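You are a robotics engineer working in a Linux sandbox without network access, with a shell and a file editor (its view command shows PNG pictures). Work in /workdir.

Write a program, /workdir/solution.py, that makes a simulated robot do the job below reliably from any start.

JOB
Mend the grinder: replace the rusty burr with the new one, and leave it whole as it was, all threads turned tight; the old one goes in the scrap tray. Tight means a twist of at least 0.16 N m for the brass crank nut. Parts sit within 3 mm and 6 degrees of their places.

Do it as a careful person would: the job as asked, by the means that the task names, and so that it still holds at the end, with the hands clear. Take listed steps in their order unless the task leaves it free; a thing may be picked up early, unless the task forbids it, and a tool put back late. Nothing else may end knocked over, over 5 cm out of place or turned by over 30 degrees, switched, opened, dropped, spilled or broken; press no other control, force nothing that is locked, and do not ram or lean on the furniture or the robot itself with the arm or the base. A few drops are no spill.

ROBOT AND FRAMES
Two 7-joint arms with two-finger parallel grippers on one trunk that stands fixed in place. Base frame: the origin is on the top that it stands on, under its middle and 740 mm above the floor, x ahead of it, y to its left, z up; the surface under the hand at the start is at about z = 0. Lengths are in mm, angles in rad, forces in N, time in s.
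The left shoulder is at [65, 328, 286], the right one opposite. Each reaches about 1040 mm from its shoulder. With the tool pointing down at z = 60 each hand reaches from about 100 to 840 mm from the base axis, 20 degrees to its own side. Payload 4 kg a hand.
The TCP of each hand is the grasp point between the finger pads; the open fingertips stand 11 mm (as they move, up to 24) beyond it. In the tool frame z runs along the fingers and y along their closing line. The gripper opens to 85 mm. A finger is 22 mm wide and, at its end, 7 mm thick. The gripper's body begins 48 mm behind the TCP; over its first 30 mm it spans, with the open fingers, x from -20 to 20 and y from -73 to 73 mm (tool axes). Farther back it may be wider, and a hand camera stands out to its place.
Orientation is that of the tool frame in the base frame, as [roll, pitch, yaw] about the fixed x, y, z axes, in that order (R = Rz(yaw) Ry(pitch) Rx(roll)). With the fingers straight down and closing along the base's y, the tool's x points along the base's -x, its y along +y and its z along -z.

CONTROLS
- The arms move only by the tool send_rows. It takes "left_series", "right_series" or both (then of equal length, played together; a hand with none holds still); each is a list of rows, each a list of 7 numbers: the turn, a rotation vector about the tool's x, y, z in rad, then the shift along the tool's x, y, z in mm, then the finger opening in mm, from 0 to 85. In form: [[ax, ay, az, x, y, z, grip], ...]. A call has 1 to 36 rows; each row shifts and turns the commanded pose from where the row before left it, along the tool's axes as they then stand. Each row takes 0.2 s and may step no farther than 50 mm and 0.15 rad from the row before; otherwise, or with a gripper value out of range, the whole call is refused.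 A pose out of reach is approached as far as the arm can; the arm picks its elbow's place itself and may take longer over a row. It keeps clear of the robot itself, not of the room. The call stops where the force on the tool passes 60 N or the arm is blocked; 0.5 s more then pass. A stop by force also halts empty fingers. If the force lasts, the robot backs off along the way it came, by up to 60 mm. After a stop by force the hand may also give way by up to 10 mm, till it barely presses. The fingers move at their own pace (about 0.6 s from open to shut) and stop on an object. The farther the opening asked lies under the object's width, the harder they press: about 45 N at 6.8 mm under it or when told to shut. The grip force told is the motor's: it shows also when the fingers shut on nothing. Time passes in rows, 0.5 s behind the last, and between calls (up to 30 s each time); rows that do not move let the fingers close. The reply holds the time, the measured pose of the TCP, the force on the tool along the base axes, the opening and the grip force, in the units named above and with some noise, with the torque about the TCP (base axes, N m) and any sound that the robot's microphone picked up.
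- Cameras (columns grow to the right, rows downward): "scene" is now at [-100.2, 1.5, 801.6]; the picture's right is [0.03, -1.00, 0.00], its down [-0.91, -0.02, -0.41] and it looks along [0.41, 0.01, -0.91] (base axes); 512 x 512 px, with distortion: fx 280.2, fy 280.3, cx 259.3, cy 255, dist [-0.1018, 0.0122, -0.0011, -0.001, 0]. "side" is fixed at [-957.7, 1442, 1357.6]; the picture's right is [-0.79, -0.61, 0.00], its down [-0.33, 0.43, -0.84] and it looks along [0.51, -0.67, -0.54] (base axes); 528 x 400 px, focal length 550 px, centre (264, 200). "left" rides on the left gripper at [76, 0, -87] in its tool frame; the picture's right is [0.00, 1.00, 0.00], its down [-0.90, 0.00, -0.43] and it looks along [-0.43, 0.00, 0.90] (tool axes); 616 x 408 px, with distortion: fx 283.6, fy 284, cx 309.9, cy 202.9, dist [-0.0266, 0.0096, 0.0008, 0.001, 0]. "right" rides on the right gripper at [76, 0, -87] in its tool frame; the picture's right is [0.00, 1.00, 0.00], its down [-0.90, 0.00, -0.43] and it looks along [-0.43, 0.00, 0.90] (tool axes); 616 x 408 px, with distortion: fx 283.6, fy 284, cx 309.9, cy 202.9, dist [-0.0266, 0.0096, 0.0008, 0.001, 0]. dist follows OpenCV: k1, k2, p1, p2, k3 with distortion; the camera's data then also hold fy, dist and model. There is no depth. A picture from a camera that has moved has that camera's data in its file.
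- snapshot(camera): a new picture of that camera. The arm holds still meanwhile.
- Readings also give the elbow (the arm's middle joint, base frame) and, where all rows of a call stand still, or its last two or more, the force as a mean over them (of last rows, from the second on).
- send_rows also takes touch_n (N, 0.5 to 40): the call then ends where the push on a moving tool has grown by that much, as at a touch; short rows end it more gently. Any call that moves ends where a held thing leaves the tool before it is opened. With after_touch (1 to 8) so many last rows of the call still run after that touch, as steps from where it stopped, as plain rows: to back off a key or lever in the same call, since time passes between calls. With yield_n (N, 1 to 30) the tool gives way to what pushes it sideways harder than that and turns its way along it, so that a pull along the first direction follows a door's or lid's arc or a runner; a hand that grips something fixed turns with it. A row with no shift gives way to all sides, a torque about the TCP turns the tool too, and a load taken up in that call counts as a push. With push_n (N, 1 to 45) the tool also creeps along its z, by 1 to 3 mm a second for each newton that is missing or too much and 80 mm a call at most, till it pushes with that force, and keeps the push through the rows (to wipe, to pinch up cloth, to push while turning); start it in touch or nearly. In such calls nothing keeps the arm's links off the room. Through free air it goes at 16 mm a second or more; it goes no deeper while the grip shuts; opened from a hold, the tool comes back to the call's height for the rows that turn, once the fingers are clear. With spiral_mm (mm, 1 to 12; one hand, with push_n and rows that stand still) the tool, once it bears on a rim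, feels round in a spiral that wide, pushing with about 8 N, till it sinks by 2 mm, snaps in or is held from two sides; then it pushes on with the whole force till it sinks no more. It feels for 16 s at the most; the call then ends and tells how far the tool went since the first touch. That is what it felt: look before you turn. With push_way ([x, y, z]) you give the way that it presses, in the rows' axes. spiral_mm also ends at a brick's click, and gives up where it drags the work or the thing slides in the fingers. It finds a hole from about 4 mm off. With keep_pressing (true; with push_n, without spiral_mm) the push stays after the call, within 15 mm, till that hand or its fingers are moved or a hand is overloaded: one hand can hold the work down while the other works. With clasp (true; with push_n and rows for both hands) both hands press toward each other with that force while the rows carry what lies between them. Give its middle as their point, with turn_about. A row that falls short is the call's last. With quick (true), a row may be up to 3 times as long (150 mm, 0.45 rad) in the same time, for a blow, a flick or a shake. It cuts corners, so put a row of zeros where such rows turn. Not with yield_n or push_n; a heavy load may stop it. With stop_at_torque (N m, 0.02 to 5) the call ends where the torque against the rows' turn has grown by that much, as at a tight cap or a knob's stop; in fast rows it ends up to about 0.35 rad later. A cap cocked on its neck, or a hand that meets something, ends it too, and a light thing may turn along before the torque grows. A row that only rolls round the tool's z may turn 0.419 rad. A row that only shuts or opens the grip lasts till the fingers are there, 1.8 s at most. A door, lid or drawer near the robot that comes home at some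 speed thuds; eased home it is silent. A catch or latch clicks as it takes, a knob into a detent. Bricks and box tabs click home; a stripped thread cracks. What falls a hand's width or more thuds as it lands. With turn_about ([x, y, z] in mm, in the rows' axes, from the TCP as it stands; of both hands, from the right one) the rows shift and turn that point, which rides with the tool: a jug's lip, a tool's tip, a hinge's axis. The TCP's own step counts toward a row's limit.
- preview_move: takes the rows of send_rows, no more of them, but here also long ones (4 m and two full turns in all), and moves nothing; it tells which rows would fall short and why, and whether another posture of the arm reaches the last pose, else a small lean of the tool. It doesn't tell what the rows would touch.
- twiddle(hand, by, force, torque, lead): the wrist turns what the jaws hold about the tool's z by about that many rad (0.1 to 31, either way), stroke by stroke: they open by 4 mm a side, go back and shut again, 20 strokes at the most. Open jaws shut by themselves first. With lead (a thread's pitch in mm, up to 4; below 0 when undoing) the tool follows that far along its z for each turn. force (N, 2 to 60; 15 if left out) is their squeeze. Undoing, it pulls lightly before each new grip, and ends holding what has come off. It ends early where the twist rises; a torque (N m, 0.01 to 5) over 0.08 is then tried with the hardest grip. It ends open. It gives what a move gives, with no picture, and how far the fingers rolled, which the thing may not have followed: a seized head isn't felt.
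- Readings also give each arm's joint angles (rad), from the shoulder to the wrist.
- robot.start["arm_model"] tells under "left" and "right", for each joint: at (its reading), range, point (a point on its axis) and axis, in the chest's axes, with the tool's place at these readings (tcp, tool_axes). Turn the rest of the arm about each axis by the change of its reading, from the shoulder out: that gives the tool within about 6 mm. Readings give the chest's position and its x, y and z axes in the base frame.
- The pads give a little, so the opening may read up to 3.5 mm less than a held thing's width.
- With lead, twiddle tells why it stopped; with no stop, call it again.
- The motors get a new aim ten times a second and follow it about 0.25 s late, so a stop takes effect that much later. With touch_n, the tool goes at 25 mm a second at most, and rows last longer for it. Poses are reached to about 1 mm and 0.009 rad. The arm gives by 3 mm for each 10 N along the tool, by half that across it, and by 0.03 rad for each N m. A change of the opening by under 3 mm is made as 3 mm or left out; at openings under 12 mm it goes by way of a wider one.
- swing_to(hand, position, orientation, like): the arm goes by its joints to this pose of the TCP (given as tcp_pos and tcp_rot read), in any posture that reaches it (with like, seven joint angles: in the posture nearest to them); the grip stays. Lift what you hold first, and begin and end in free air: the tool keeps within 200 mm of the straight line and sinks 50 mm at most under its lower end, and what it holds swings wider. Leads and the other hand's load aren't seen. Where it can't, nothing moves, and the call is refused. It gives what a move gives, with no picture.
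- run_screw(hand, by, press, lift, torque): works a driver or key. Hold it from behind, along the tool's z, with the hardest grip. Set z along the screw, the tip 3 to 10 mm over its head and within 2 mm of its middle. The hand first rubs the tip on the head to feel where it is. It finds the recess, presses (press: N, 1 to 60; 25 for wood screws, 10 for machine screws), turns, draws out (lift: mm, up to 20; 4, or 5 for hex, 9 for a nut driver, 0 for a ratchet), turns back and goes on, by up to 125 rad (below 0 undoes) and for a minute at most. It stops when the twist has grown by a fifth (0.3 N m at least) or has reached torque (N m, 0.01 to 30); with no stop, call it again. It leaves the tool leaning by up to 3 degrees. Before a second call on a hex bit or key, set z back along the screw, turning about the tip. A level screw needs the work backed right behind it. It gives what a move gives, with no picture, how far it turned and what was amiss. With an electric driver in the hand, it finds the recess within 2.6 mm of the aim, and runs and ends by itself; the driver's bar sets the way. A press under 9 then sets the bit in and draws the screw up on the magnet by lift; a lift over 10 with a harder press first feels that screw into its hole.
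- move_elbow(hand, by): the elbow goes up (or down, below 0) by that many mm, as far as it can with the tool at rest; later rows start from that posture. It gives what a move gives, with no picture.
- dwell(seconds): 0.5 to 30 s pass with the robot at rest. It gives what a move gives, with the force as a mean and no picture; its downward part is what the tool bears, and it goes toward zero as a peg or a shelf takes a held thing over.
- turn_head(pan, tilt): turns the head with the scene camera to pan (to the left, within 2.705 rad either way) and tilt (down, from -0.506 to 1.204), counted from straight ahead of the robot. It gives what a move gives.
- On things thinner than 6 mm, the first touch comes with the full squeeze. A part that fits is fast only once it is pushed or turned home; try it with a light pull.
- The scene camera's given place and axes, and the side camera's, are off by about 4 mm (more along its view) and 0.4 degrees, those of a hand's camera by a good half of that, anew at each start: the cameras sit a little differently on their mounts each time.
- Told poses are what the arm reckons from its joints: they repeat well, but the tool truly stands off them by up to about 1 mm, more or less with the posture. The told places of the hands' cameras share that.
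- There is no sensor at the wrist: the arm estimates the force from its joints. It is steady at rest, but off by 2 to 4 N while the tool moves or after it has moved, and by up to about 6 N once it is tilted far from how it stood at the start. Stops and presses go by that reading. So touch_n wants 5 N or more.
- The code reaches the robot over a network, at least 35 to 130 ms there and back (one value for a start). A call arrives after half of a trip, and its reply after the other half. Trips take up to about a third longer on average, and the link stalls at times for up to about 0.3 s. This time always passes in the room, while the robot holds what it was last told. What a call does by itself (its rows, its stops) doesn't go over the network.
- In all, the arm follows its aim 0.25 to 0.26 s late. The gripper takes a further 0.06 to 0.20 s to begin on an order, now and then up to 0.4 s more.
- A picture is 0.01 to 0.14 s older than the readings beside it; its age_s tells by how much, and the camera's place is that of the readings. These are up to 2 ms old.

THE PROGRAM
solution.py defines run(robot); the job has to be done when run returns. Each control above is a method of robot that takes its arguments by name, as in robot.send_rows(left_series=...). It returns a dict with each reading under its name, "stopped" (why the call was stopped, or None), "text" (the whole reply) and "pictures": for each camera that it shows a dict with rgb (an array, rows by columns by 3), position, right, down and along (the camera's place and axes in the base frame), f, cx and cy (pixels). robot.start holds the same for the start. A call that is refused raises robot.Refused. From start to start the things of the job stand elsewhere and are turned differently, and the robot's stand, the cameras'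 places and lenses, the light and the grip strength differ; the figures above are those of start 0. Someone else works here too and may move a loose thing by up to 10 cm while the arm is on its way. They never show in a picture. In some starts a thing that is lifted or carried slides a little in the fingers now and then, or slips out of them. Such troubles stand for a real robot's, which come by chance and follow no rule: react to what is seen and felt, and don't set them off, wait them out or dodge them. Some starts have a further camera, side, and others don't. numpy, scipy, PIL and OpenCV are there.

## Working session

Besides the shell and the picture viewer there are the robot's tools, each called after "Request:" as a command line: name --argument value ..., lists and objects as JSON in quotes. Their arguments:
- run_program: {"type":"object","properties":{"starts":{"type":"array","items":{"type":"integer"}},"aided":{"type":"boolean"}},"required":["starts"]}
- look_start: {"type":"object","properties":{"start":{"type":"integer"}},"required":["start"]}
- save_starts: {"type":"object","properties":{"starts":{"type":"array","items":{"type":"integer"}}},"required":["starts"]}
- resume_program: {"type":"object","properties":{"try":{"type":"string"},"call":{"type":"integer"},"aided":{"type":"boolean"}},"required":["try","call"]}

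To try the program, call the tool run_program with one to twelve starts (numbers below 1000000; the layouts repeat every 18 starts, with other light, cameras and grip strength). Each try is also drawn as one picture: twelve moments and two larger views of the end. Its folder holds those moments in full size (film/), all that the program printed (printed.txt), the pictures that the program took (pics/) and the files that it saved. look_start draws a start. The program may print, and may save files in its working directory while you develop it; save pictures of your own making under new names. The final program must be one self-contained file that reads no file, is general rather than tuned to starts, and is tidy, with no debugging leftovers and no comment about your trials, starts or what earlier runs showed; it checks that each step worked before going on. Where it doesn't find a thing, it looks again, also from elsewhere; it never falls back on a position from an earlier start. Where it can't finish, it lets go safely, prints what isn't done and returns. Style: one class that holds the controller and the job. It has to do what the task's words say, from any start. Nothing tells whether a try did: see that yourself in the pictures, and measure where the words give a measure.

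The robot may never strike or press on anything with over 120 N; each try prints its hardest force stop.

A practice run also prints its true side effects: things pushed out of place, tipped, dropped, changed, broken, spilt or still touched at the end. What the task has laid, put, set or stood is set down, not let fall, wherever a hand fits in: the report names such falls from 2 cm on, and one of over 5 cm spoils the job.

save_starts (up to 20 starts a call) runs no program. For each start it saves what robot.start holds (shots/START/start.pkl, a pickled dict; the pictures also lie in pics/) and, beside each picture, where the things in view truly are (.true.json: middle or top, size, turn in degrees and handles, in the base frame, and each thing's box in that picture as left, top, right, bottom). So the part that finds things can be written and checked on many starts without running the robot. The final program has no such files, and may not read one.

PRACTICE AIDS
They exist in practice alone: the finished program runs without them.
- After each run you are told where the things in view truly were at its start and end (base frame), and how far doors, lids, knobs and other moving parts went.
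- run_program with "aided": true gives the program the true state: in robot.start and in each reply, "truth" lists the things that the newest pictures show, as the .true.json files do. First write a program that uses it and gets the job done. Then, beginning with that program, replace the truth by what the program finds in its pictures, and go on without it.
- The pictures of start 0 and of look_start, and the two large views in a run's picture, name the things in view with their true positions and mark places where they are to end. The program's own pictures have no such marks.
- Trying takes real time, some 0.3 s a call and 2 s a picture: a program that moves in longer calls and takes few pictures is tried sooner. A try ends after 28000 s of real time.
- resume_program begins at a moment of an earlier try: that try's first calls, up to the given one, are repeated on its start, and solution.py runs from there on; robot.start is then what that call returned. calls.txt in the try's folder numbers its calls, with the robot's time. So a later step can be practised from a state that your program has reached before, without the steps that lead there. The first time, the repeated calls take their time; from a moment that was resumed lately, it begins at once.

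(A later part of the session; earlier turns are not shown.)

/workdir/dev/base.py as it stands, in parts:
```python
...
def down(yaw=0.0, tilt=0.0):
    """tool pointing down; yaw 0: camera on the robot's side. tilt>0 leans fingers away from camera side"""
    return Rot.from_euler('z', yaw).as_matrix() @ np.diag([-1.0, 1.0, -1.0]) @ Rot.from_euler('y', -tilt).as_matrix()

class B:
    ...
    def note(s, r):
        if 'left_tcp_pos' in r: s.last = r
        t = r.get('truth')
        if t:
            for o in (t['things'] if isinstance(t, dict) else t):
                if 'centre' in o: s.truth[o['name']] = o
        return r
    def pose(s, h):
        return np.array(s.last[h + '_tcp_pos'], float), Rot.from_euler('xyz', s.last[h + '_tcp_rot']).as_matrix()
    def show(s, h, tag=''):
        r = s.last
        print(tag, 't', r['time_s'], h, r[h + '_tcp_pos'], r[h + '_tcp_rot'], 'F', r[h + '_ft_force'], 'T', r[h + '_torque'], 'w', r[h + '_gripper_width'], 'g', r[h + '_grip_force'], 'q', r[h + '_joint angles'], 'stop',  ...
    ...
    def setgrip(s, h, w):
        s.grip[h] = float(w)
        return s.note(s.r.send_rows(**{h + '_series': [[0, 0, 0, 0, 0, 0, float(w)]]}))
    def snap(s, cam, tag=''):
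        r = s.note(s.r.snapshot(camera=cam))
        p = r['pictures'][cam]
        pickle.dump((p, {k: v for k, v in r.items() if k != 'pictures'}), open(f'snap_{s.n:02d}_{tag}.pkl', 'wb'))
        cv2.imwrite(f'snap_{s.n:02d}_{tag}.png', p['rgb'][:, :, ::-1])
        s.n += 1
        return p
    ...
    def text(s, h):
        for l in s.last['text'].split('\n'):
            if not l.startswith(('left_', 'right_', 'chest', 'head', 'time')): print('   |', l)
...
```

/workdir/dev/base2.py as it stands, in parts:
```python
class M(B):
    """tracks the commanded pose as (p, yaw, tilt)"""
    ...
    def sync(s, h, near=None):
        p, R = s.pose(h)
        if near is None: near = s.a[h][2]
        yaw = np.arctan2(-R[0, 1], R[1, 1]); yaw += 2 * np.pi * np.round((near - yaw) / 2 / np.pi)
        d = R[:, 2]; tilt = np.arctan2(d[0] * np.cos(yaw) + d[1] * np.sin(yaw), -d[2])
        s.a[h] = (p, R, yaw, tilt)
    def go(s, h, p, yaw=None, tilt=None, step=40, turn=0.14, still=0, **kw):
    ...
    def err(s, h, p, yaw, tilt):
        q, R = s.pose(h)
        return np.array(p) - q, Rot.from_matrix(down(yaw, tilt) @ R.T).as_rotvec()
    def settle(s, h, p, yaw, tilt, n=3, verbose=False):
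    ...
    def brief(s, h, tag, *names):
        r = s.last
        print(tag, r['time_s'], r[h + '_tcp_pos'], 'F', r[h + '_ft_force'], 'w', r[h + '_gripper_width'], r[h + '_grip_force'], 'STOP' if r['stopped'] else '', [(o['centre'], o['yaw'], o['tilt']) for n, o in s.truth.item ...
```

```bash
cd /workdir; cat $(ls -d runs/* | tail -1)/printed.txt | cut -c1-170 | head -42; tail -2 $(ls -d runs/* | tail -1)/calls.txt
```

```text
Traceback (most recent call last):
  File "solution.py", line 122, in run
    b.note(robot.swing_to(hand=h, position=[476, -102, 330], orientation=Rot.from_matrix(down(yaw)).as_euler('xyz').tolist(), like=[0.2, 0.5, -0.5, 1.3, 0.2, 1.4, 2.4]));
           ~~~~~~~~~~~~~~^^^^^^^^^^^^^^^^^^^^^^^^^^^^^^^^^^^^^^^^^^^^^^^^^^^^^^^^^^^^^^^^^^^^^^^^^^^^^^^^^^^^^^^^^^^^^^^^^^^^^^^^^^^^^^^^^^^^^^^^^^^^^^^^^^^^^^^^^^^^^^^
Refused: it found no way there; nothing moved
35 319.2 s snapshot
36 320.6 s send_rows
```

```bash
cd /workdir; python3 - <<'EOF'
s=open('dev/e4.py').read()
a=s.index("    b.note(robot.swing_to"); e=s.index("\n",a)
s=s[:a]+"""    b.go(h, [400, -250, 400]); b.note(robot.move_elbow(hand=h, by=300)); b.show(h); b.sync(h)
    for p, y, t, like in (([540, -265, 680], -1.4, 0.0, [0.12, 0.3, 0, 0.6, 0, 2.0, 1.5]), ([450, -200, 380], -1.0, 0, [0.3, 0.3, 0, 1.3, 0, 1.5, 1.8])):
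        try:
            b.note(robot.swing_to(hand=h, position=p, orientation=Rot.from_matrix(down(y, t)).as_euler('xyz').tolist(), like=like)); b.sync(h); b.show(h)
        except robot.Refused as e: print(e)"""+s[e:]
open('dev/e4.py','w').write(s)
EOF
cat dev/base.py dev/base2.py dev/e4.py > solution.py
```

```text
(no output)
```

Request:
resume_program --try "003_start1" --call 35 --aided true

```text
start 1: the program ran to its end; ended at 575 s after 217 calls; force stops 0; side effects: sm hopper on the floor; sm nut is still touched; picture: runs/008_start1/film.png
truly, at the start (base frame, mm): spice grinder body middle [476.0, -102.0, 86.0], turned 13.0 degrees; new burr middle [267.0, 9.0, 11.0], turned -152.0 degrees; copper hopper middle [476.0, -102.0, 105.0], turned 13.0 degrees; grinder crank middle [513.0, -94.0, 162.0], turned 13.0 degrees; brass crank nut middle [476.0, -102.0, 166.0], turned 13.0 degrees; rusty burr middle [476.0, -102.0, 86.0], turned 13.0 degrees; scrap tray top [734.0, -197.0, 4.0], turned -17.0 degrees
truly, at the end (base frame, mm): spice grinder body middle [475.0, -102.0, 86.0], turned 13.0 degrees; new burr middle [475.0, -102.0, 86.0], turned 164.0 degrees; copper hopper middle [221.0, -876.0, -711.0], turned -21.0 degrees; grinder crank middle [602.0, -142.0, 14.0], turned 127.0 degrees; brass crank nut middle [475.0, -102.0, 173.0], turned -61.0 degrees; scrap tray top [734.0, -197.0, 4.0], turned -17.0 degrees; scrap tray middle [734.0, -197.0, 11.0], turned -17.0 degrees; spice grinder leaflet middle [780.0, 176.0, 133.0], turned -1.0 degrees
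, -0.4, -2.6] w 43.6 43.9 STOP [([476.0, -101.0, 170.0], 164.0, 3)]
burr off 2 435.9 [476.1, -105.6, 187.4] F [1.3, 1.1, -3.7] w 43.6 44.5  [([477.0, -101.0, 168.0], 165.0, 3)]
burr down 440.6 [475.0, -107.3, 104.9] F [0.9, 1.1, -2.0] w 43.6 43.8 STOP [([476.0, -103.0, 86.0], 164.0, 0)]
burr left 443.9 [475.2, -106.7, 223.3] F [0.8, 1.1, -1.2] w 62.0 0.1  [([476.0, -103.0, 86.0], 164.0, 0)]
hopper off 5 464.8 [479.4, -98.4, 133.5] F [0.7, 1.4, -1.4] w 52.4 0.0  [([221.0, -876.0, -711.0], -21.0, 88)]
hopper left 467.2 [475.3, -102.0, 220.4] F [1.0, 0.5, -1.4] w 85.2 0.0  [([221.0, -876.0, -711.0], -21.0, 88)]
crank gripped 478.6 [230.1, -161.0, 24.6] F [0.8, 0.1, -1.7] w 22.8 44.9  [([268.0, -151.0, 20.0], 14.0, 1)]
over 483.8 [475.7, -102.2, 204.5] F [-0.4, -0.2, -0.9] w 22.8 45.6  [([513.0, -93.0, 200.0], 14.0, 1)]
crank off 3 488.6 [478.3, -99.8, 196.1] F [2.0, 0.1, -0.2] w 22.8 45.1 STOP [([516.0, -90.0, 192.0], 14.0, 0)]
crank off 2 493.9 [477.8, -100.8, 196.3] F [0.0, 0.4, 0.5] w 22.8 45.2 STOP [([515.0, -91.0, 191.0], 14.0, 1)]
crank off 1.5 499.5 [476.4, -100.6, 196.2] F [1.0, 0.5, -0.7] w 22.8 44.8 STOP [([514.0, -91.0, 191.0], 14.0, 1)]
crank off 1 505.1 [476.5, -100.9, 196.2] F [0.0, 0.4, 0.0] w 22.8 45.1 STOP [([514.0, -91.0, 191.0], 14.0, 1)]
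crank off 0.5 510.7 [476.3, -102.1, 195.7] F [-0.8, 0.2, -0.7] w 22.8 45.1 STOP [([514.0, -92.0, 190.0], 14.0, 2)]
crank off 0 516.4 [475.0, -102.4, 193.9] F [-0.1, -0.9, -2.0] w 22.8 45.1 STOP [([513.0, -93.0, 189.0], 14.0, 2)]
crank left 518.9 [476.2, -102.1, 220.7] F [0.6, 0.9, -0.9] w 50.0 0.1  [([604.0, -139.0, 12.0], 128.0, 91)]
over 531.2 [476.5, -101.3, 206.0] F [0.3, 0.9, -2.7] w 29.6 43.7  [([477.0, -101.0, 187.0], -54.0, 1)]
nut off 3 536.4 [477.1, -99.1, 198.6] F [1.4, 1.1, -0.6] w 29.6 43.0 STOP [([477.0, -99.0, 180.0], -55.0, 1)]
nut off 2 542.3 [477.3, -99.8, 198.6] F [1.3, 0.9, -1.9] w 29.6 43.9 STOP [([478.0, -100.0, 180.0], -55.0, 0)]
nut off 1.5 548.1 [477.6, -100.3, 198.8] F [0.3, 1.3, -0.5] w 29.6 44.4 STOP [([478.0, -100.0, 180.0], -55.0, 1)]
nut off 1 554.2 [476.5, -101.9, 197.8] F [-0.6, 0.5, -0.8] w 29.6 42.6 STOP [([477.0, -102.0, 179.0], -55.0, 1)]
nut off 0.5 560.8 [475.9, -102.3, 192.4] F [0.7, -1.4, -0.4] w 29.6 43.0 STOP [([476.0, -102.0, 173.0], -56.0, 0)]
nut off 0 568.8 [476.6, -102.1, 192.7] F [0.5, -1.2, -0.3] w 29.2 41.2 STOP [([476.0, -102.0, 173.0], -60.0, 0)]
nut on 575.1 [476.3, -102.3, 192.7] F [0.4, 1.8, -1.2] w 29.2 41.4 STOP [([475.0, -102.0, 173.0], -61.0, 0)]
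```

```bash
cd /workdir; cat $(ls -d runs/* | tail -1)/printed.txt | cut -c1-220 | head -32; tail -2 $(ls -d runs/* | tail -1)/calls.txt
```

```text
 t 324.3 right [400.8, -250.2, 400.2] [-3.14, -0.011, -2.946] F [0.5, 1.7, -1.9] T [0.05, 0.04, -0.13] w 29.6 g 45.4 q [2.217, -0.244, 1.726, 1.492, 0.241, 1.621, 2.861] stop None
it found no way there; nothing moved
it found no way there; nothing moved
put 330.5 [328.8, -229.4, 25.2] F [-0.5, 1.4, 0.2] w 29.6 44.9 STOP [([329.0, -229.0, 8.0], -51.0, 1)]
released 332.4 [330.8, -230.1, 99.9] F [0.5, 0.6, -0.5] w 50.4 0.1  [([329.0, -229.0, 8.0], -51.0, 0)]
      settle [ 0.6 -0.6  0.5] [ 0.0066 -0.0036  0.0003]
      settle [-0.2  0.2 -0.5] [-0.009   0.0051 -0.0017]
      settle [-0.1 -0.1  0. ] [ 0.003   0.0028 -0.0017]
      settle end [-0.3 -0.2  0. ] [ 0.002 -0.005 -0.004]
crank up 342.0 [475.8, -101.8, 199.6] F [0.4, -0.2, -0.6] w 22.8 45.0  [([513.0, -93.0, 191.0], 13.0, 4), ([329.0, -229.0, 8.0], -51.0, 0)]
put 348.7 [231.1, -158.8, 34.1] F [0.4, 1.5, -0.7] w 22.8 44.9  [([268.0, -150.0, 25.0], 13.0, 4)]
released 350.6 [231.7, -158.0, 113.3] F [0.3, 0.6, -1.7] w 50.0 0.0  [([267.0, -150.0, 20.0], 13.0, 0)]
put 367.2 [481.5, -268.3, 77.9] F [1.0, 0.3, -0.2] w 58.0 44.5 STOP [([480.0, -268.0, 33.0], 13.0, 0)]
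released 369.1 [479.9, -270.1, 100.2] F [0.3, 0.7, -0.2] w 85.2 0.0  [([480.0, -268.0, 33.0], 13.0, 0)]
 t 376.6 right [474.3, -106.9, 229.6] [-3.138, -0.674, 1.398] F [1.3, 2.2, -0.4] T [-0.12, 0.12, 0.17] w 62.0 g 0.0 q [2.325, -0.81, 1.717, 1.963, 0.4, 0.634, 0.754] stop None
at 378.1 [475.0, -107.5, 152.1] F [0.0, 0.7, -0.5] w 62.0 0.1  []
at old 381.1 [475.2, -107.3, 104.3] F [0.6, 1.2, -1.4] w 62.0 0.1  [([476.0, -102.0, 86.0], 13.0, 0)]
gripped 382.8 [475.4, -107.5, 104.4] F [0.7, 1.1, -2.1] w 43.6 44.3  [([476.0, -102.0, 86.0], 14.0, 0)]
lift 384.4 [475.2, -107.7, 117.7] F [0.1, 1.8, -3.1] w 43.6 43.8  [([476.0, -102.0, 99.0], 14.0, 0)]
lift 387.4 [474.9, -107.9, 207.8] F [-0.7, 0.5, -4.3] w 43.6 44.1  [([475.0, -102.0, 190.0], 14.0, 0)]
in tray 396.1 [729.5, -199.0, 33.7] F [2.0, 0.2, 0.9] w 42.8 41.9 STOP [([734.0, -197.0, 15.0], -54.0, 0)]
left 398.2 [728.1, -199.4, 142.6] F [2.6, -1.0, 0.7] w 56.4 0.0  [([734.0, -197.0, 15.0], -54.0, 0)]
 t 405.7 right [268.9, 3.9, 101.0] [3.136, -0.679, 2.156] F [0.3, 1.4, -2.1] T [-0.04, 0.29, 0.16] w 62.4 g 0.1 q [2.786, -1.374, 1.585, 2.176, 1.127, 0.819, 0.473] stop None
gripped 409.5 [268.9, 4.5, 29.9] F [-0.8, 1.5, -1.4] w 43.6 43.8  [([266.0, 9.0, 11.0], -152.0, 0)]
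      settle [ 1.59  1.05 -0.16] [-0.005   0.0037  0.0013]
      settle [-0.21  0.05  0.24] [ 0.0024 -0.0064 -0.0007]
      settle [-0.41  0.45 -0.46] [ 0.0033  0.0047 -0.0009]
      settle end [-0.705 -0.848  0.041] [-0.007 -0.004 -0.   ]
over shaft 417.9 [475.8, -106.4, 208.6] F [1.4, 1.5, -3.9] w 43.6 44.1  [([476.0, -102.0, 189.0], 165.0, 1)]
burr off 4 423.0 [476.9, -104.9, 200.3] F [0.3, 0.3, -1.7] w 43.6 44.3 STOP [([477.0, -100.0, 181.0], 165.0, 2)]
burr off 3 429.6 [475.9, -105.3, 189.3] F [0.3, -0.4, -2.6] w 43.6 43.9 STOP [([476.0, -101.0, 170.0], 164.0, 3)]
burr off 2 435.9 [476.1, -105.6, 187.4] F [1.3, 1.1, -3.7] w 43.6 44.5  [([477.0, -101.0, 168.0], 165.0, 3)]
249 575.1 s send_rows
250 575.1 s snapshot
```

```bash
cd /workdir; d=$(ls -d runs/* | tail -1); ls $d/film $d/*.png | tr '\n' ' '; awk '$2>440 && $2<468' $d/calls.txt | tr '\n' ';'; python3 - <<EOF
import cv2,glob,numpy as np
d='$d'
f=[x for x in sorted(glob.glob(d+'/snap*png')) if any(k in x for k in('newovershaft','newseated','hopperover','crankover','crankon','nutover'))]
ims=[cv2.imread(x)[::-1,::-1] for x in f]
cv2.imwrite('/tmp/m1.png',np.vstack([np.hstack(ims[:3]),np.hstack(ims[3:6])]))
EOF
```

```text
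runs/008_start1/film.png runs/008_start1/snap_00_overcrank.png runs/008_start1/snap_01_overold.png runs/008_start1/snap_02_overold2.png runs/008_start1/snap_03_atold.png runs/008_start1/snap_04_gripold.png runs/008_start1/snap_05_oldup.png runs/008_start1/snap_06_overtray.png runs/008_start1/snap_07_oldintray.png runs/008_start1/snap_08_overnew.png runs/008_start1/snap_09_atnew.png runs/008_start1/snap_10_newup.png runs/008_start1/snap_11_newovershaft.png runs/008_start1/snap_12_newseated.png runs/008_start1/snap_13_hopperover.png runs/008_start1/snap_14_atcrank.png runs/008_start1/snap_15_crankgripped.png runs/008_start1/snap_16_crankover.png runs/008_start1/snap_17_crankon.png runs/008_start1/snap_18_nutover.png runs/008_start1/snap_19_nuton.png  runs/008_start1/film: 00_319s.png 01_337s.png 02_355s.png 03_376s.png 04_396s.png 05_417s.png 06_465s.png 07_489s.png 08_516s.png 09_544s.png 10_573s.png 11_575s.png 130 440.6 s send_rows;131 440.6 s snapshot;132 441.8 s send_rows;133 443.9 s send_rows;134 444.9 s send_rows;135 445.8 s send_rows;136 449.4 s send_rows;137 451.3 s send_rows;138 452.9 s send_rows;139 454.5 s send_rows;140 456.1 s send_rows;141 456.8 s send_rows;142 456.9 s snapshot;143 459.1 s send_rows;144 459.8 s send_rows;145 460.5 s send_rows;146 461.3 s send_rows;147 462.0 s send_rows;148 464.8 s send_rows;149 465.9 s send_rows;150 467.2 s send_rows;
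```

View /tmp/m1.png

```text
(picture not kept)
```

View /workdir/runs/008_start1/film.png

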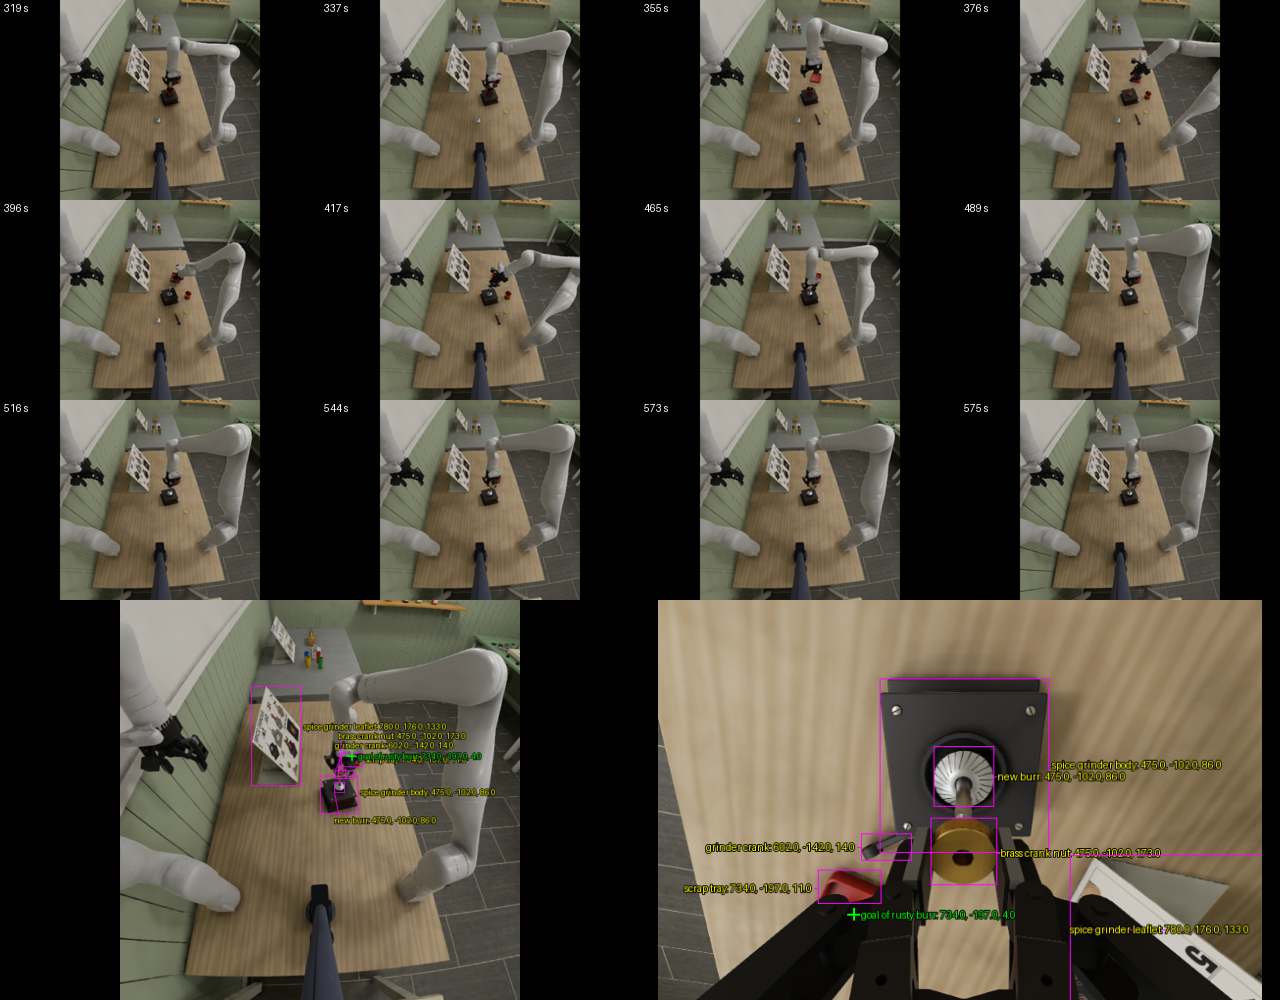

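```bash
cd /workdir; cat > dev/e6.py <<'EOF'
def run(robot):
    b = M(robot); h = 'right'; Z = np.array([0, 0, 1.0])
    G = np.array([475.5, -102, 0]); yaw = np.radians(13)
    def over(xy, z, yw, tl=0.0):
        p = b.a[h][0]
        b.go(h, [p[0], p[1], 280]); b.brief(h, 'up', 'hopper'); b.text(h); b.go(h, [xy[0], xy[1], 280], yw, tl); b.brief(h, 'across', 'hopper'); b.text(h); b.go(h, [xy[0], xy[1], z])
    b.brief(h, 'start', 'hopper'); b.show(h); b.text(h)
    b.setgrip(h, 52); b.brief(h, 'grip', 'hopper'); b.text(h)
    over(G, 250, yaw); b.snap(h, 'hopperover'); b.brief(h, 'over', 'hopper')
    if b.last[h + '_grip_force'] > 10:
        b.go(h, G + 170 * Z, step=10)
        for dx in (5, 4, 3, 2, 1, 0):
            P = G + [dx * 0.6, dx * 0.8, 0]
            b.go(h, P + 166 * Z); b.settle(h, P + 166 * Z, yaw, 0)
            r = b.go(h, P + 134 * Z, step=3, touch_n=6); b.brief(h, f'hopper off {dx}', 'hopper')
            if b.pose(h)[0][2] < 140.5: break
            b.go(h, P + 166 * Z)
    b.setgrip(h, 85); b.go(h, G + 220 * Z); b.brief(h, 'hopper left', 'hopper'); b.setgrip(h, 50)
    C = np.array([230., -160, 0])
    over(C, 25.5, yaw); b.setgrip(h, 10); b.brief(h, 'crank gripped', 'grinder crank')
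    over(G, 205, yaw)
    for dx, kw in ((1.5, dict(push_n=10)), (0.7, dict(push_n=10)), (0, dict(push_n=10)), (2.0, dict(push_n=8, spiral_mm=3)), (-1.5, dict(push_n=8, spiral_mm=3))):
        P = G + [dx * 0.6, dx * 0.8, 0]
        b.go(h, P + 200 * Z); b.settle(h, P + 200 * Z, yaw, 0); b.brief(h, 'before', 'grinder crank'); b.snap(h, 'crankover')
        r = b.note(robot.send_rows(right_series=[[0, 0, 0, 0, 0, 0, 10]] * 12, **kw)); b.brief(h, f'crank off {dx} {kw}', 'grinder crank', 'body'); b.text(h)
        b.sync(h); p = b.pose(h)[0]; b.go(h, [p[0], p[1], 203], step=4); b.sync(h)
EOF
cat dev/base.py dev/base2.py dev/e6.py > solution.py
```

```text
(no output)
```

Request:
resume_program --try "008_start1" --call 137 --aided true

```text
start 1: the program ran to its end; ended at 567 s after 79 calls; force stops 0; side effects: sm crank is still touched; picture: runs/009_start1/film.png
truly, at the start (base frame, mm): spice grinder body middle [476.0, -102.0, 86.0], turned 13.0 degrees; new burr middle [267.0, 9.0, 11.0], turned -152.0 degrees; copper hopper middle [476.0, -102.0, 105.0], turned 13.0 degrees; grinder crank middle [513.0, -94.0, 162.0], turned 13.0 degrees; brass crank nut middle [476.0, -102.0, 166.0], turned 13.0 degrees; rusty burr middle [476.0, -102.0, 86.0], turned 13.0 degrees; scrap tray top [734.0, -197.0, 4.0], turned -17.0 degrees
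truly, at the end (base frame, mm): spice grinder body middle [476.0, -102.0, 86.0], turned 13.0 degrees; new burr middle [476.0, -102.0, 86.0], turned 166.0 degrees; copper hopper middle [476.0, -101.0, 105.0], turned 21.0 degrees; grinder crank middle [512.0, -90.0, 194.0], turned 19.0 degrees; brass crank nut middle [329.0, -229.0, 8.0], turned -51.0 degrees; rusty burr middle [735.0, -197.0, 15.0], turned -52.0 degrees; scrap tray top [734.0, -197.0, 4.0], turned -17.0 degrees; scrap tray middle [734.0, -197.0, 11.0], turned -17.0 degrees; spice grinder leaflet middle [780.0, 176.0, 133.0], turned -1.0 degrees
w 22.8 44.7  [([267.0, -150.0, 20.0], 14.0, 0)]
up 517.1 [229.7, -160.2, 280.5] F [1.1, 0.8, -1.6] w 22.8 44.5  [([476.0, -101.0, 105.0], 21.0, 0)]
   | right joints allow a turn about the tool's z of: [6.283, -0.349]
across 519.8 [474.5, -101.7, 280.2] F [0.9, 1.0, -1.6] w 22.8 44.4  [([476.0, -101.0, 105.0], 21.0, 0)]
   | right joints allow a turn about the tool's z of: [6.283, -0.349]
before 523.9 [477.1, -100.8, 200.5] F [1.6, 1.7, -1.9] w 22.8 45.0  [([515.0, -91.0, 195.0], 14.0, 0)]
crank off 1.5 {'push_n': 10} 526.9 [477.8, -100.5, 195.9] F [0.0, -0.4, 8.2] w 22.8 44.4  [([476.0, -102.0, 86.0], 13.0, 0), ([518.0, -90.0, 184.0], 14.0, 11)]
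   | right joints allow a turn about the tool's z of: [6.283, -1.047]
before 531.6 [475.5, -102.1, 199.6] F [1.7, 1.3, -2.6] w 22.8 45.3  [([516.0, -92.0, 188.0], 13.0, 11)]
crank off 0.7 {'push_n': 10} 534.6 [473.9, -103.1, 186.2] F [-6.4, -3.8, 10.0] w 22.8 44.3  [([476.0, -102.0, 86.0], 13.0, 0), ([514.0, -93.0, 174.0], 13.0, 11)]
   | right joints allow a turn about the tool's z of: [6.283, -1.047]
before 539.1 [475.4, -102.4, 199.7] F [1.9, 0.6, -1.7] w 22.8 44.1  [([515.0, -93.0, 187.0], 13.0, 11)]
crank off 0 {'push_n': 10} 542.2 [473.8, -103.1, 185.8] F [-3.9, -3.5, 9.1] w 22.8 44.6  [([476.0, -102.0, 86.0], 13.0, 0), ([514.0, -93.0, 174.0], 13.0, 11)]
   | right joints allow a turn about the tool's z of: [6.283, -1.047]
before 546.7 [475.4, -100.3, 199.4] F [0.4, 0.7, -1.7] w 22.8 44.7  [([515.0, -90.0, 188.0], 13.0, 10)]
crank off 2.0 {'push_n': 8, 'spiral_mm': 3} 552.1 [474.4, -102.8, 185.9] F [0.8, 0.1, -0.2] w 22.8 44.5 STOP [([476.0, -102.0, 86.0], 13.0, 0), ([513.0, -90.0, 174.0], 18.0, 12)]
   | right joints allow a turn about the tool's z of: [6.283, -1.222]
   | the right tool went since the first touch: [-1.9, -2.1, -10.0]
   | stopped in row 12 (right hand): it sank and bears again, or is held from two sides; the commanded pose is now the measured one
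before 555.9 [474.5, -103.2, 200.1] F [0.6, 0.6, -1.8] w 22.8 44.8  [([513.0, -90.0, 188.0], 18.0, 13)]
crank off -1.5 {'push_n': 8, 'spiral_mm': 3} 565.2 [474.4, -102.9, 179.4] F [2.0, 1.1, -3.8] w 22.8 45.1 STOP [([476.0, -102.0, 86.0], 13.0, 0), ([513.0, -90.0, 169.0], 19.0, 10)]
   | right joints allow a turn about the tool's z of: [6.283, -1.047]
   | the right tool went since the first touch: [-0.2, -0.1, -6.7]
   | stopped in row 12 (right hand): it sank and bears again, or is held from two sides; the commanded pose is now the measured one
```

```bash
cd /workdir; cat $(ls -d runs/* | tail -1)/printed.txt | cut -c1-260 | head -24
```

```text
start 461.2 [479.4, -268.4, 65.3] F [1.8, -0.2, 0.1] w 85.2 0.1  [([480.0, -268.0, 33.0], 13.0, 0)]
 t 461.2 right [479.4, -268.4, 65.3] [-3.136, -0.007, -2.918] F [1.8, -0.2, 0.1] T [0.23, 0.42, -0.01] w 85.2 g 0.1 q [2.491, -1.274, 1.62, 1.932, 1.304, 1.431, 2.112] stop None
   | right joints allow a turn about the tool's z of: [6.109, -0.873]
grip 462.3 [479.4, -268.6, 65.4] F [1.5, -0.5, 0.9] w 58.0 38.7  [([480.0, -268.0, 33.0], 13.0, 0)]
   | right joints allow a turn about the tool's z of: [6.109, -0.873]
up 464.8 [479.5, -269.0, 279.5] F [1.1, 0.9, -3.9] w 58.0 38.5  [([480.0, -268.0, 247.0], 13.0, 0)]
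   | right joints allow a turn about the tool's z of: [6.283, -0.873]
across 466.5 [475.0, -102.6, 279.2] F [0.9, 0.1, -2.7] w 58.0 39.0  [([476.0, -102.0, 247.0], 13.0, 0)]
   | right joints allow a turn about the tool's z of: [5.585, -1.047]
over 468.0 [474.8, -102.6, 249.4] F [0.3, 0.5, -1.6] w 58.0 38.4  [([475.0, -102.0, 217.0], 13.0, 0)]
hopper off 5 475.5 [478.9, -99.0, 145.6] F [0.8, -1.4, -0.2] w 57.6 37.8 STOP [([478.0, -99.0, 113.0], 19.0, 3)]
hopper off 4 481.6 [477.6, -98.9, 145.3] F [-0.1, 0.9, -1.6] w 57.6 38.0 STOP [([477.0, -99.0, 112.0], 19.0, 3)]
hopper off 3 488.0 [477.1, -100.5, 143.3] F [1.8, -0.2, -1.9] w 57.6 37.7 STOP [([477.0, -100.0, 110.0], 19.0, 3)]
hopper off 2 494.3 [477.0, -100.8, 142.6] F [1.1, -2.0, -3.6] w 57.6 37.7 STOP [([477.0, -101.0, 110.0], 20.0, 2)]
hopper off 1 501.0 [475.9, -101.3, 138.5] F [1.4, -0.3, -2.0] w 57.6 37.0 STOP [([476.0, -101.0, 106.0], 20.0, 1)]
hopper left 503.5 [475.2, -101.6, 220.4] F [1.4, 0.7, -1.2] w 85.2 0.1  [([476.0, -101.0, 105.0], 21.0, 0)]
up 505.7 [475.2, -102.0, 280.5] F [0.6, 1.5, -1.1] w 50.4 0.1  [([476.0, -101.0, 105.0], 21.0, 0)]
   | right joints allow a turn about the tool's z of: [5.585, -1.047]
across 507.8 [230.1, -161.0, 280.4] F [0.7, 1.0, -1.3] w 50.4 0.0  [([476.0, -101.0, 105.0], 21.0, 0)]
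   | right joints allow a turn about the tool's z of: [5.585, -1.92]
crank gripped 515.0 [229.6, -159.5, 25.3] F [1.3, 0.5, -1.2] w 22.8 44.7  [([267.0, -150.0, 20.0], 14.0, 0)]
up 517.1 [229.7, -160.2, 280.5] F [1.1, 0.8, -1.6] w 22.8 44.5  [([476.0, -101.0, 105.0], 21.0, 0)]
   | right joints allow a turn about the tool's z of: [6.283, -0.349]
across 519.8 [474.5, -101.7, 280.2] F [0.9, 1.0, -1.6] w 22.8 44.4  [([476.0, -101.0, 105.0], 21.0, 0)]
```

```bash
cd /workdir; cat > dev/e7.py <<'EOF'
def run(robot):
    b = M(robot); Z = np.array([0, 0, 1.0]); h = 'right'
    def swing(h, p, yaw, tilt, like):
        r = b.note(robot.swing_to(hand=h, position=[float(v) for v in p], orientation=Rot.from_matrix(down(yaw, tilt)).as_euler('xyz').tolist(), like=like))
        b.sync(h, yaw); print(np.round(r[h + '_joint angles'], 2), r[h + '_elbow'], r['time_s'])
    for hh, s in (('left', 1), ('right', -1)):
        swing(hh, [500, 275 * s, 600], -0.12 * s + s * 1.57, 0.0, [0.12, 0.3, 0, 0.7, 0, 2.0, 1.57])
    P = np.array([400., -250, 200]); yaw = -2.6
    b.go(h, P, yaw, 0); b.show(h)
    def e(tag):
        d, w = b.err(h, b.a[h][0], yaw, 0); print(tag, np.round(-d, 2), np.round(-w * 1000, 1), b.last[h + '_ft_force'], b.last[h + '_torque'])
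    e('arrive')
    for i in range(2): b.note(robot.dwell(seconds=1.0)); e('dwell')
    for i in range(3):
        b.go(h, P + 6 * Z, step=3); e('up'); b.go(h, P, step=2); e('down')
    for i in range(5): b.go(h, b.a[h][0] - 2 * Z, step=1); e('step down')
    for i in range(3): b.go(h, b.a[h][0] - 4 * Z, step=1, touch_n=8); e('touch down')
    for i in range(4): b.go(h, b.a[h][0] + [0.4, 0, 0]); e('x+')
    for i in range(4): b.go(h, b.a[h][0] + [-0.4, 0, 0]); e('x-')
    for i in range(3): b.go(h, b.a[h][0] + [0, 0.4, 0]); e('y+')
    for i in range(3): b.go(h, b.a[h][0] + [0, -0.4, 0]); e('y-')
    for i in range(3): b.go(h, b.a[h][0], still=4); e('still')
EOF
cat dev/base.py dev/base2.py dev/e7.py > solution.py
```

```text
(no output)
```

Request:
run_program --starts '[2]' --aided true

```text
start 2: the program crashed; ended at 0 s after 1 calls; force stops 0; side effects: none; picture: runs/010_start2/film.png
truly, at the start (base frame, mm): spice grinder body middle [561.0, -195.0, 86.0], turned 0.0 degrees; new burr middle [605.0, 6.0, 11.0], turned 63.0 degrees; copper hopper middle [561.0, -195.0, 105.0], turned 0.0 degrees; grinder crank middle [600.0, -195.0, 162.0], turned 0.0 degrees; brass crank nut middle [561.0, -195.0, 166.0], turned 0.0 degrees; rusty burr middle [561.0, -195.0, 86.0], turned 0.0 degrees; scrap tray top [750.0, -151.0, 4.0], turned -27.0 degrees
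truly, at the end (base frame, mm): spice grinder body middle [561.0, -195.0, 86.0], turned 0.0 degrees; new burr middle [605.0, 6.0, 11.0], turned 63.0 degrees; copper hopper middle [561.0, -195.0, 105.0], turned 0.0 degrees; grinder crank middle [600.0, -195.0, 162.0], turned 0.0 degrees; brass crank nut middle [561.0, -195.0, 166.0], turned 0.0 degrees; rusty burr middle [561.0, -195.0, 86.0], turned 0.0 degrees; scrap tray top [750.0, -151.0, 4.0], turned -27.0 degrees
Traceback (most recent call last):
  File "solution.py", line 115, in run
    swing(hh, [500, 275 * s, 600], -0.12 * s + s * 1.57, 0.0, [0.12, 0.3, 0, 0.7, 0, 2.0, 1.57])
    ~~~~~^^^^^^^^^^^^^^^^^^^^^^^^^^^^^^^^^^^^^^^^^^^^^^^^^^^^^^^^^^^^^^^^^^^^^^^^^^^^^^^^^^^^^^^
  File "solution.py", line 112, in swing
    r = b.note(robot.swing_to(hand=h, position=[float(v) for v in p], orientation=Rot.from_matrix(down(yaw, tilt)).as_euler('xyz').tolist(), like=like))
               ~~~~~~~~~~~~~~^^^^^^^^^^^^^^^^^^^^^^^^^^^^^^^^^^^^^^^^^^^^^^^^^^^^^^^^^^^^^^^^^^^^^^^^^^^^^^^^^^^^^^^^^^^^^^^^^^^^^^^^^^^^^^^^^^^^^^^^^^
Refused: it found no way there; nothing moved
```

```bash
cd /workdir; cat $(ls -d runs/* | tail -1)/printed.txt | cut -c1-200 | head -8
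```

```text
Traceback (most recent call last):
  File "solution.py", line 115, in run
    swing(hh, [500, 275 * s, 600], -0.12 * s + s * 1.57, 0.0, [0.12, 0.3, 0, 0.7, 0, 2.0, 1.57])
    ~~~~~^^^^^^^^^^^^^^^^^^^^^^^^^^^^^^^^^^^^^^^^^^^^^^^^^^^^^^^^^^^^^^^^^^^^^^^^^^^^^^^^^^^^^^^
```

```bash
cd /workdir; cat > dev/kin.py <<'EOF'
def fk(start, hand, q):
    m = start['arm_model'][hand]
    R = np.array(start['chest axes'], float).T; t = np.array(start['chest position'], float); pts = []
    for p, a, d in zip(np.array(m['point']), np.array(m['axis']), np.array(q) - m['at']):
        pts.append(R @ p + t)
        T = Rot.from_rotvec(a / np.linalg.norm(a) * d).as_matrix()
        t = t + R @ (p - T @ p); R = R @ T
    return np.array(pts), R @ m['tcp'] + t, R @ np.array(m['tool_axes']).T
EOF
python3 - <<'EOF'
import numpy as np,pickle
from scipy.spatial.transform import Rotation as Rot
exec(open('/workdir/dev/kin.py').read())
s=pickle.load(open('/workdir/shots/2/start.pkl','rb'))
for h in ('left','right'):
    pts,p,R=fk(s,h,s[h+'_joint angles']); print(p,s[h+'_tcp_pos'],Rot.from_matrix(R).as_euler('xyz'))
    for q in ([0.12,0.1,0,1.0,0,1.6,1.57],[0,0,0,1.57,0,1.57,0],[0.15,0.0,0,1.1,0,1.7,2.0]):
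        pts,p,R=fk(s,h,q); print(h,q,np.round(p),np.round(pts[3]),np.round(pts[5]),np.round(R[:,0],2),np.round(R[:,2],2))
s=open('/workdir/dev/e7.py').read()
s=s.replace("swing(hh, [500, 275 * s, 600], -0.12 * s + s * 1.57, 0.0, [0.12, 0.3, 0, 0.7, 0, 2.0, 1.57])","q = [0.15, 0.0, 0, 1.1, 0, 1.7, 1.57]; _, p, R = fk(robot.start, hh, q); r = b.note(robot.swing_to(hand=hh, position=p.tolist(), orientation=Rot.from_matrix(R).as_euler('xyz').tolist(), like=q)); b.sync(hh, s * 1.57); b.show(hh)")
open('/workdir/dev/e7.py','w').write(s)
EOF
cat dev/base.py dev/base2.py dev/kin.py dev/e7.py > solution.py
```

```text
[366.17170644  80.80046861 429.02147702] [366.6, 80.6, 428.8] [-3.13898862e+00 -5.30200104e-04  3.13804464e+00]
left [0.12, 0.1, 0, 1.0, 0, 1.6, 1.57] [511. 274. 567.] [103. 330. 704.] [380. 290. 847.] [-0.12 -0.99  0.  ] [ 0.42 -0.05 -0.9 ]
left [0, 0, 0, 1.57, 0, 1.57, 0] [375. 329. 397.] [ 60. 335. 707.] [375. 329. 707.] [ 1. -0.  0.] [ 0.  0. -1.]
left [0.15, 0.0, 0, 1.1, 0, 1.7, 2.0] [440. 271. 558.] [ 61. 335. 707.] [337. 287. 849.] [-0.52 -0.84 -0.14] [ 0.33 -0.05 -0.94]
[ 456.71524684 -295.58308141  370.78411683] [456.2, -295.5, 370.6] [3.14053238e+00 2.83262071e-03 3.14063004e+00]
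right [0.12, 0.1, 0, 1.0, 0, 1.6, 1.57] [ 511. -274.  567.] [ 102. -330.  704.] [ 380. -290.  847.] [-0.12  0.99  0.  ] [ 0.42  0.05 -0.9 ]
right [0, 0, 0, 1.57, 0, 1.57, 0] [ 375. -329.  397.] [  60. -335.  707.] [ 374. -329.  707.] [ 1. -0.  0.] [ 0. -0. -1.]
right [0.15, 0.0, 0, 1.1, 0, 1.7, 2.0] [ 439. -271.  558.] [  61. -335.  707.] [ 337. -287.  849.] [-0.52  0.84 -0.14] [ 0.33  0.05 -0.94]
```

Request:
run_program --starts '[2]' --aided true

```text
start 2: the program crashed; ended at 8 s after 3 calls; force stops 0; side effects: none; picture: runs/011_start2/film.png
truly, at the start (base frame, mm): spice grinder body middle [561.0, -195.0, 86.0], turned 0.0 degrees; new burr middle [605.0, 6.0, 11.0], turned 63.0 degrees; copper hopper middle [561.0, -195.0, 105.0], turned 0.0 degrees; grinder crank middle [600.0, -195.0, 162.0], turned 0.0 degrees; brass crank nut middle [561.0, -195.0, 166.0], turned 0.0 degrees; rusty burr middle [561.0, -195.0, 86.0], turned 0.0 degrees; scrap tray top [750.0, -151.0, 4.0], turned -27.0 degrees
truly, at the end (base frame, mm): spice grinder body middle [561.0, -195.0, 86.0], turned 0.0 degrees; new burr middle [605.0, 6.0, 11.0], turned 63.0 degrees; copper hopper middle [561.0, -195.0, 105.0], turned 0.0 degrees; grinder crank middle [600.0, -195.0, 162.0], turned 0.0 degrees; brass crank nut middle [561.0, -195.0, 166.0], turned 0.0 degrees; rusty burr middle [561.0, -195.0, 86.0], turned 0.0 degrees; scrap tray top [750.0, -151.0, 4.0], turned -27.0 degrees
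 t 3.3 left [439.0, 271.2, 557.8] [-2.803, 0.0, -1.717] F [1.1, -1.6, -0.1] T [0.19, 0.3, -0.12] w 85.0 g 0.1 q [0.276, 0.0, 0.126, 1.098, 0.0, 1.705, 1.567] stop None
 t 7.5 right [439.4, -271.8, 557.4] [2.799, -0.002, 1.722] F [-0.1, -1.0, -0.9] T [0.22, -0.23, -0.02] w 85.0 g 0.1 q [0.044, 0.002, -0.101, 1.098, -0.003, 1.698, 1.574] stop None
Traceback (most recent call last):
  File "solution.py", line 125, in run
    b.go(h, P, yaw, 0); b.show(h)
    ~~~~^^^^^^^^^^^^^^
  File "solution.py", line 89, in go
    r = s.note(s.r.send_rows(**{h + '_series': rows[i:i + 36]}, **kw))
               ~~~~~~~~~~~~~^^^^^^^^^^^^^^^^^^^^^^^^^^^^^^^^^^^^^^^^^
Refused: row 1 steps farther than a row can; nothing moved
```

```bash
cd /workdir; cat $(ls -d runs/* | tail -1)/printed.txt | cut -c1-240 | head -5
```

```text
 t 3.3 left [439.0, 271.2, 557.8] [-2.803, 0.0, -1.717] F [1.1, -1.6, -0.1] T [0.19, 0.3, -0.12] w 85.0 g 0.1 q [0.276, 0.0, 0.126, 1.098, 0.0, 1.705, 1.567] stop None
 t 7.5 right [439.4, -271.8, 557.4] [2.799, -0.002, 1.722] F [-0.1, -1.0, -0.9] T [0.22, -0.23, -0.02] w 85.0 g 0.1 q [0.044, 0.002, -0.101, 1.098, -0.003, 1.698, 1.574] stop None
Traceback (most recent call last):
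```

```bash
cd /workdir; sed -i 's/q = \[0.15, 0.0, 0, 1.1, 0, 1.7, 1.57\]/q = [0.15, 0.0, 0, 1.2, 0, 1.94, 1.57]/; s/b.sync(hh, s \* 1.57)/b.sync(hh, s * 1.57)/' dev/e7.py; cat dev/base.py dev/base2.py dev/kin.py dev/e7.py > solution.py
```

```text
(no output)
```

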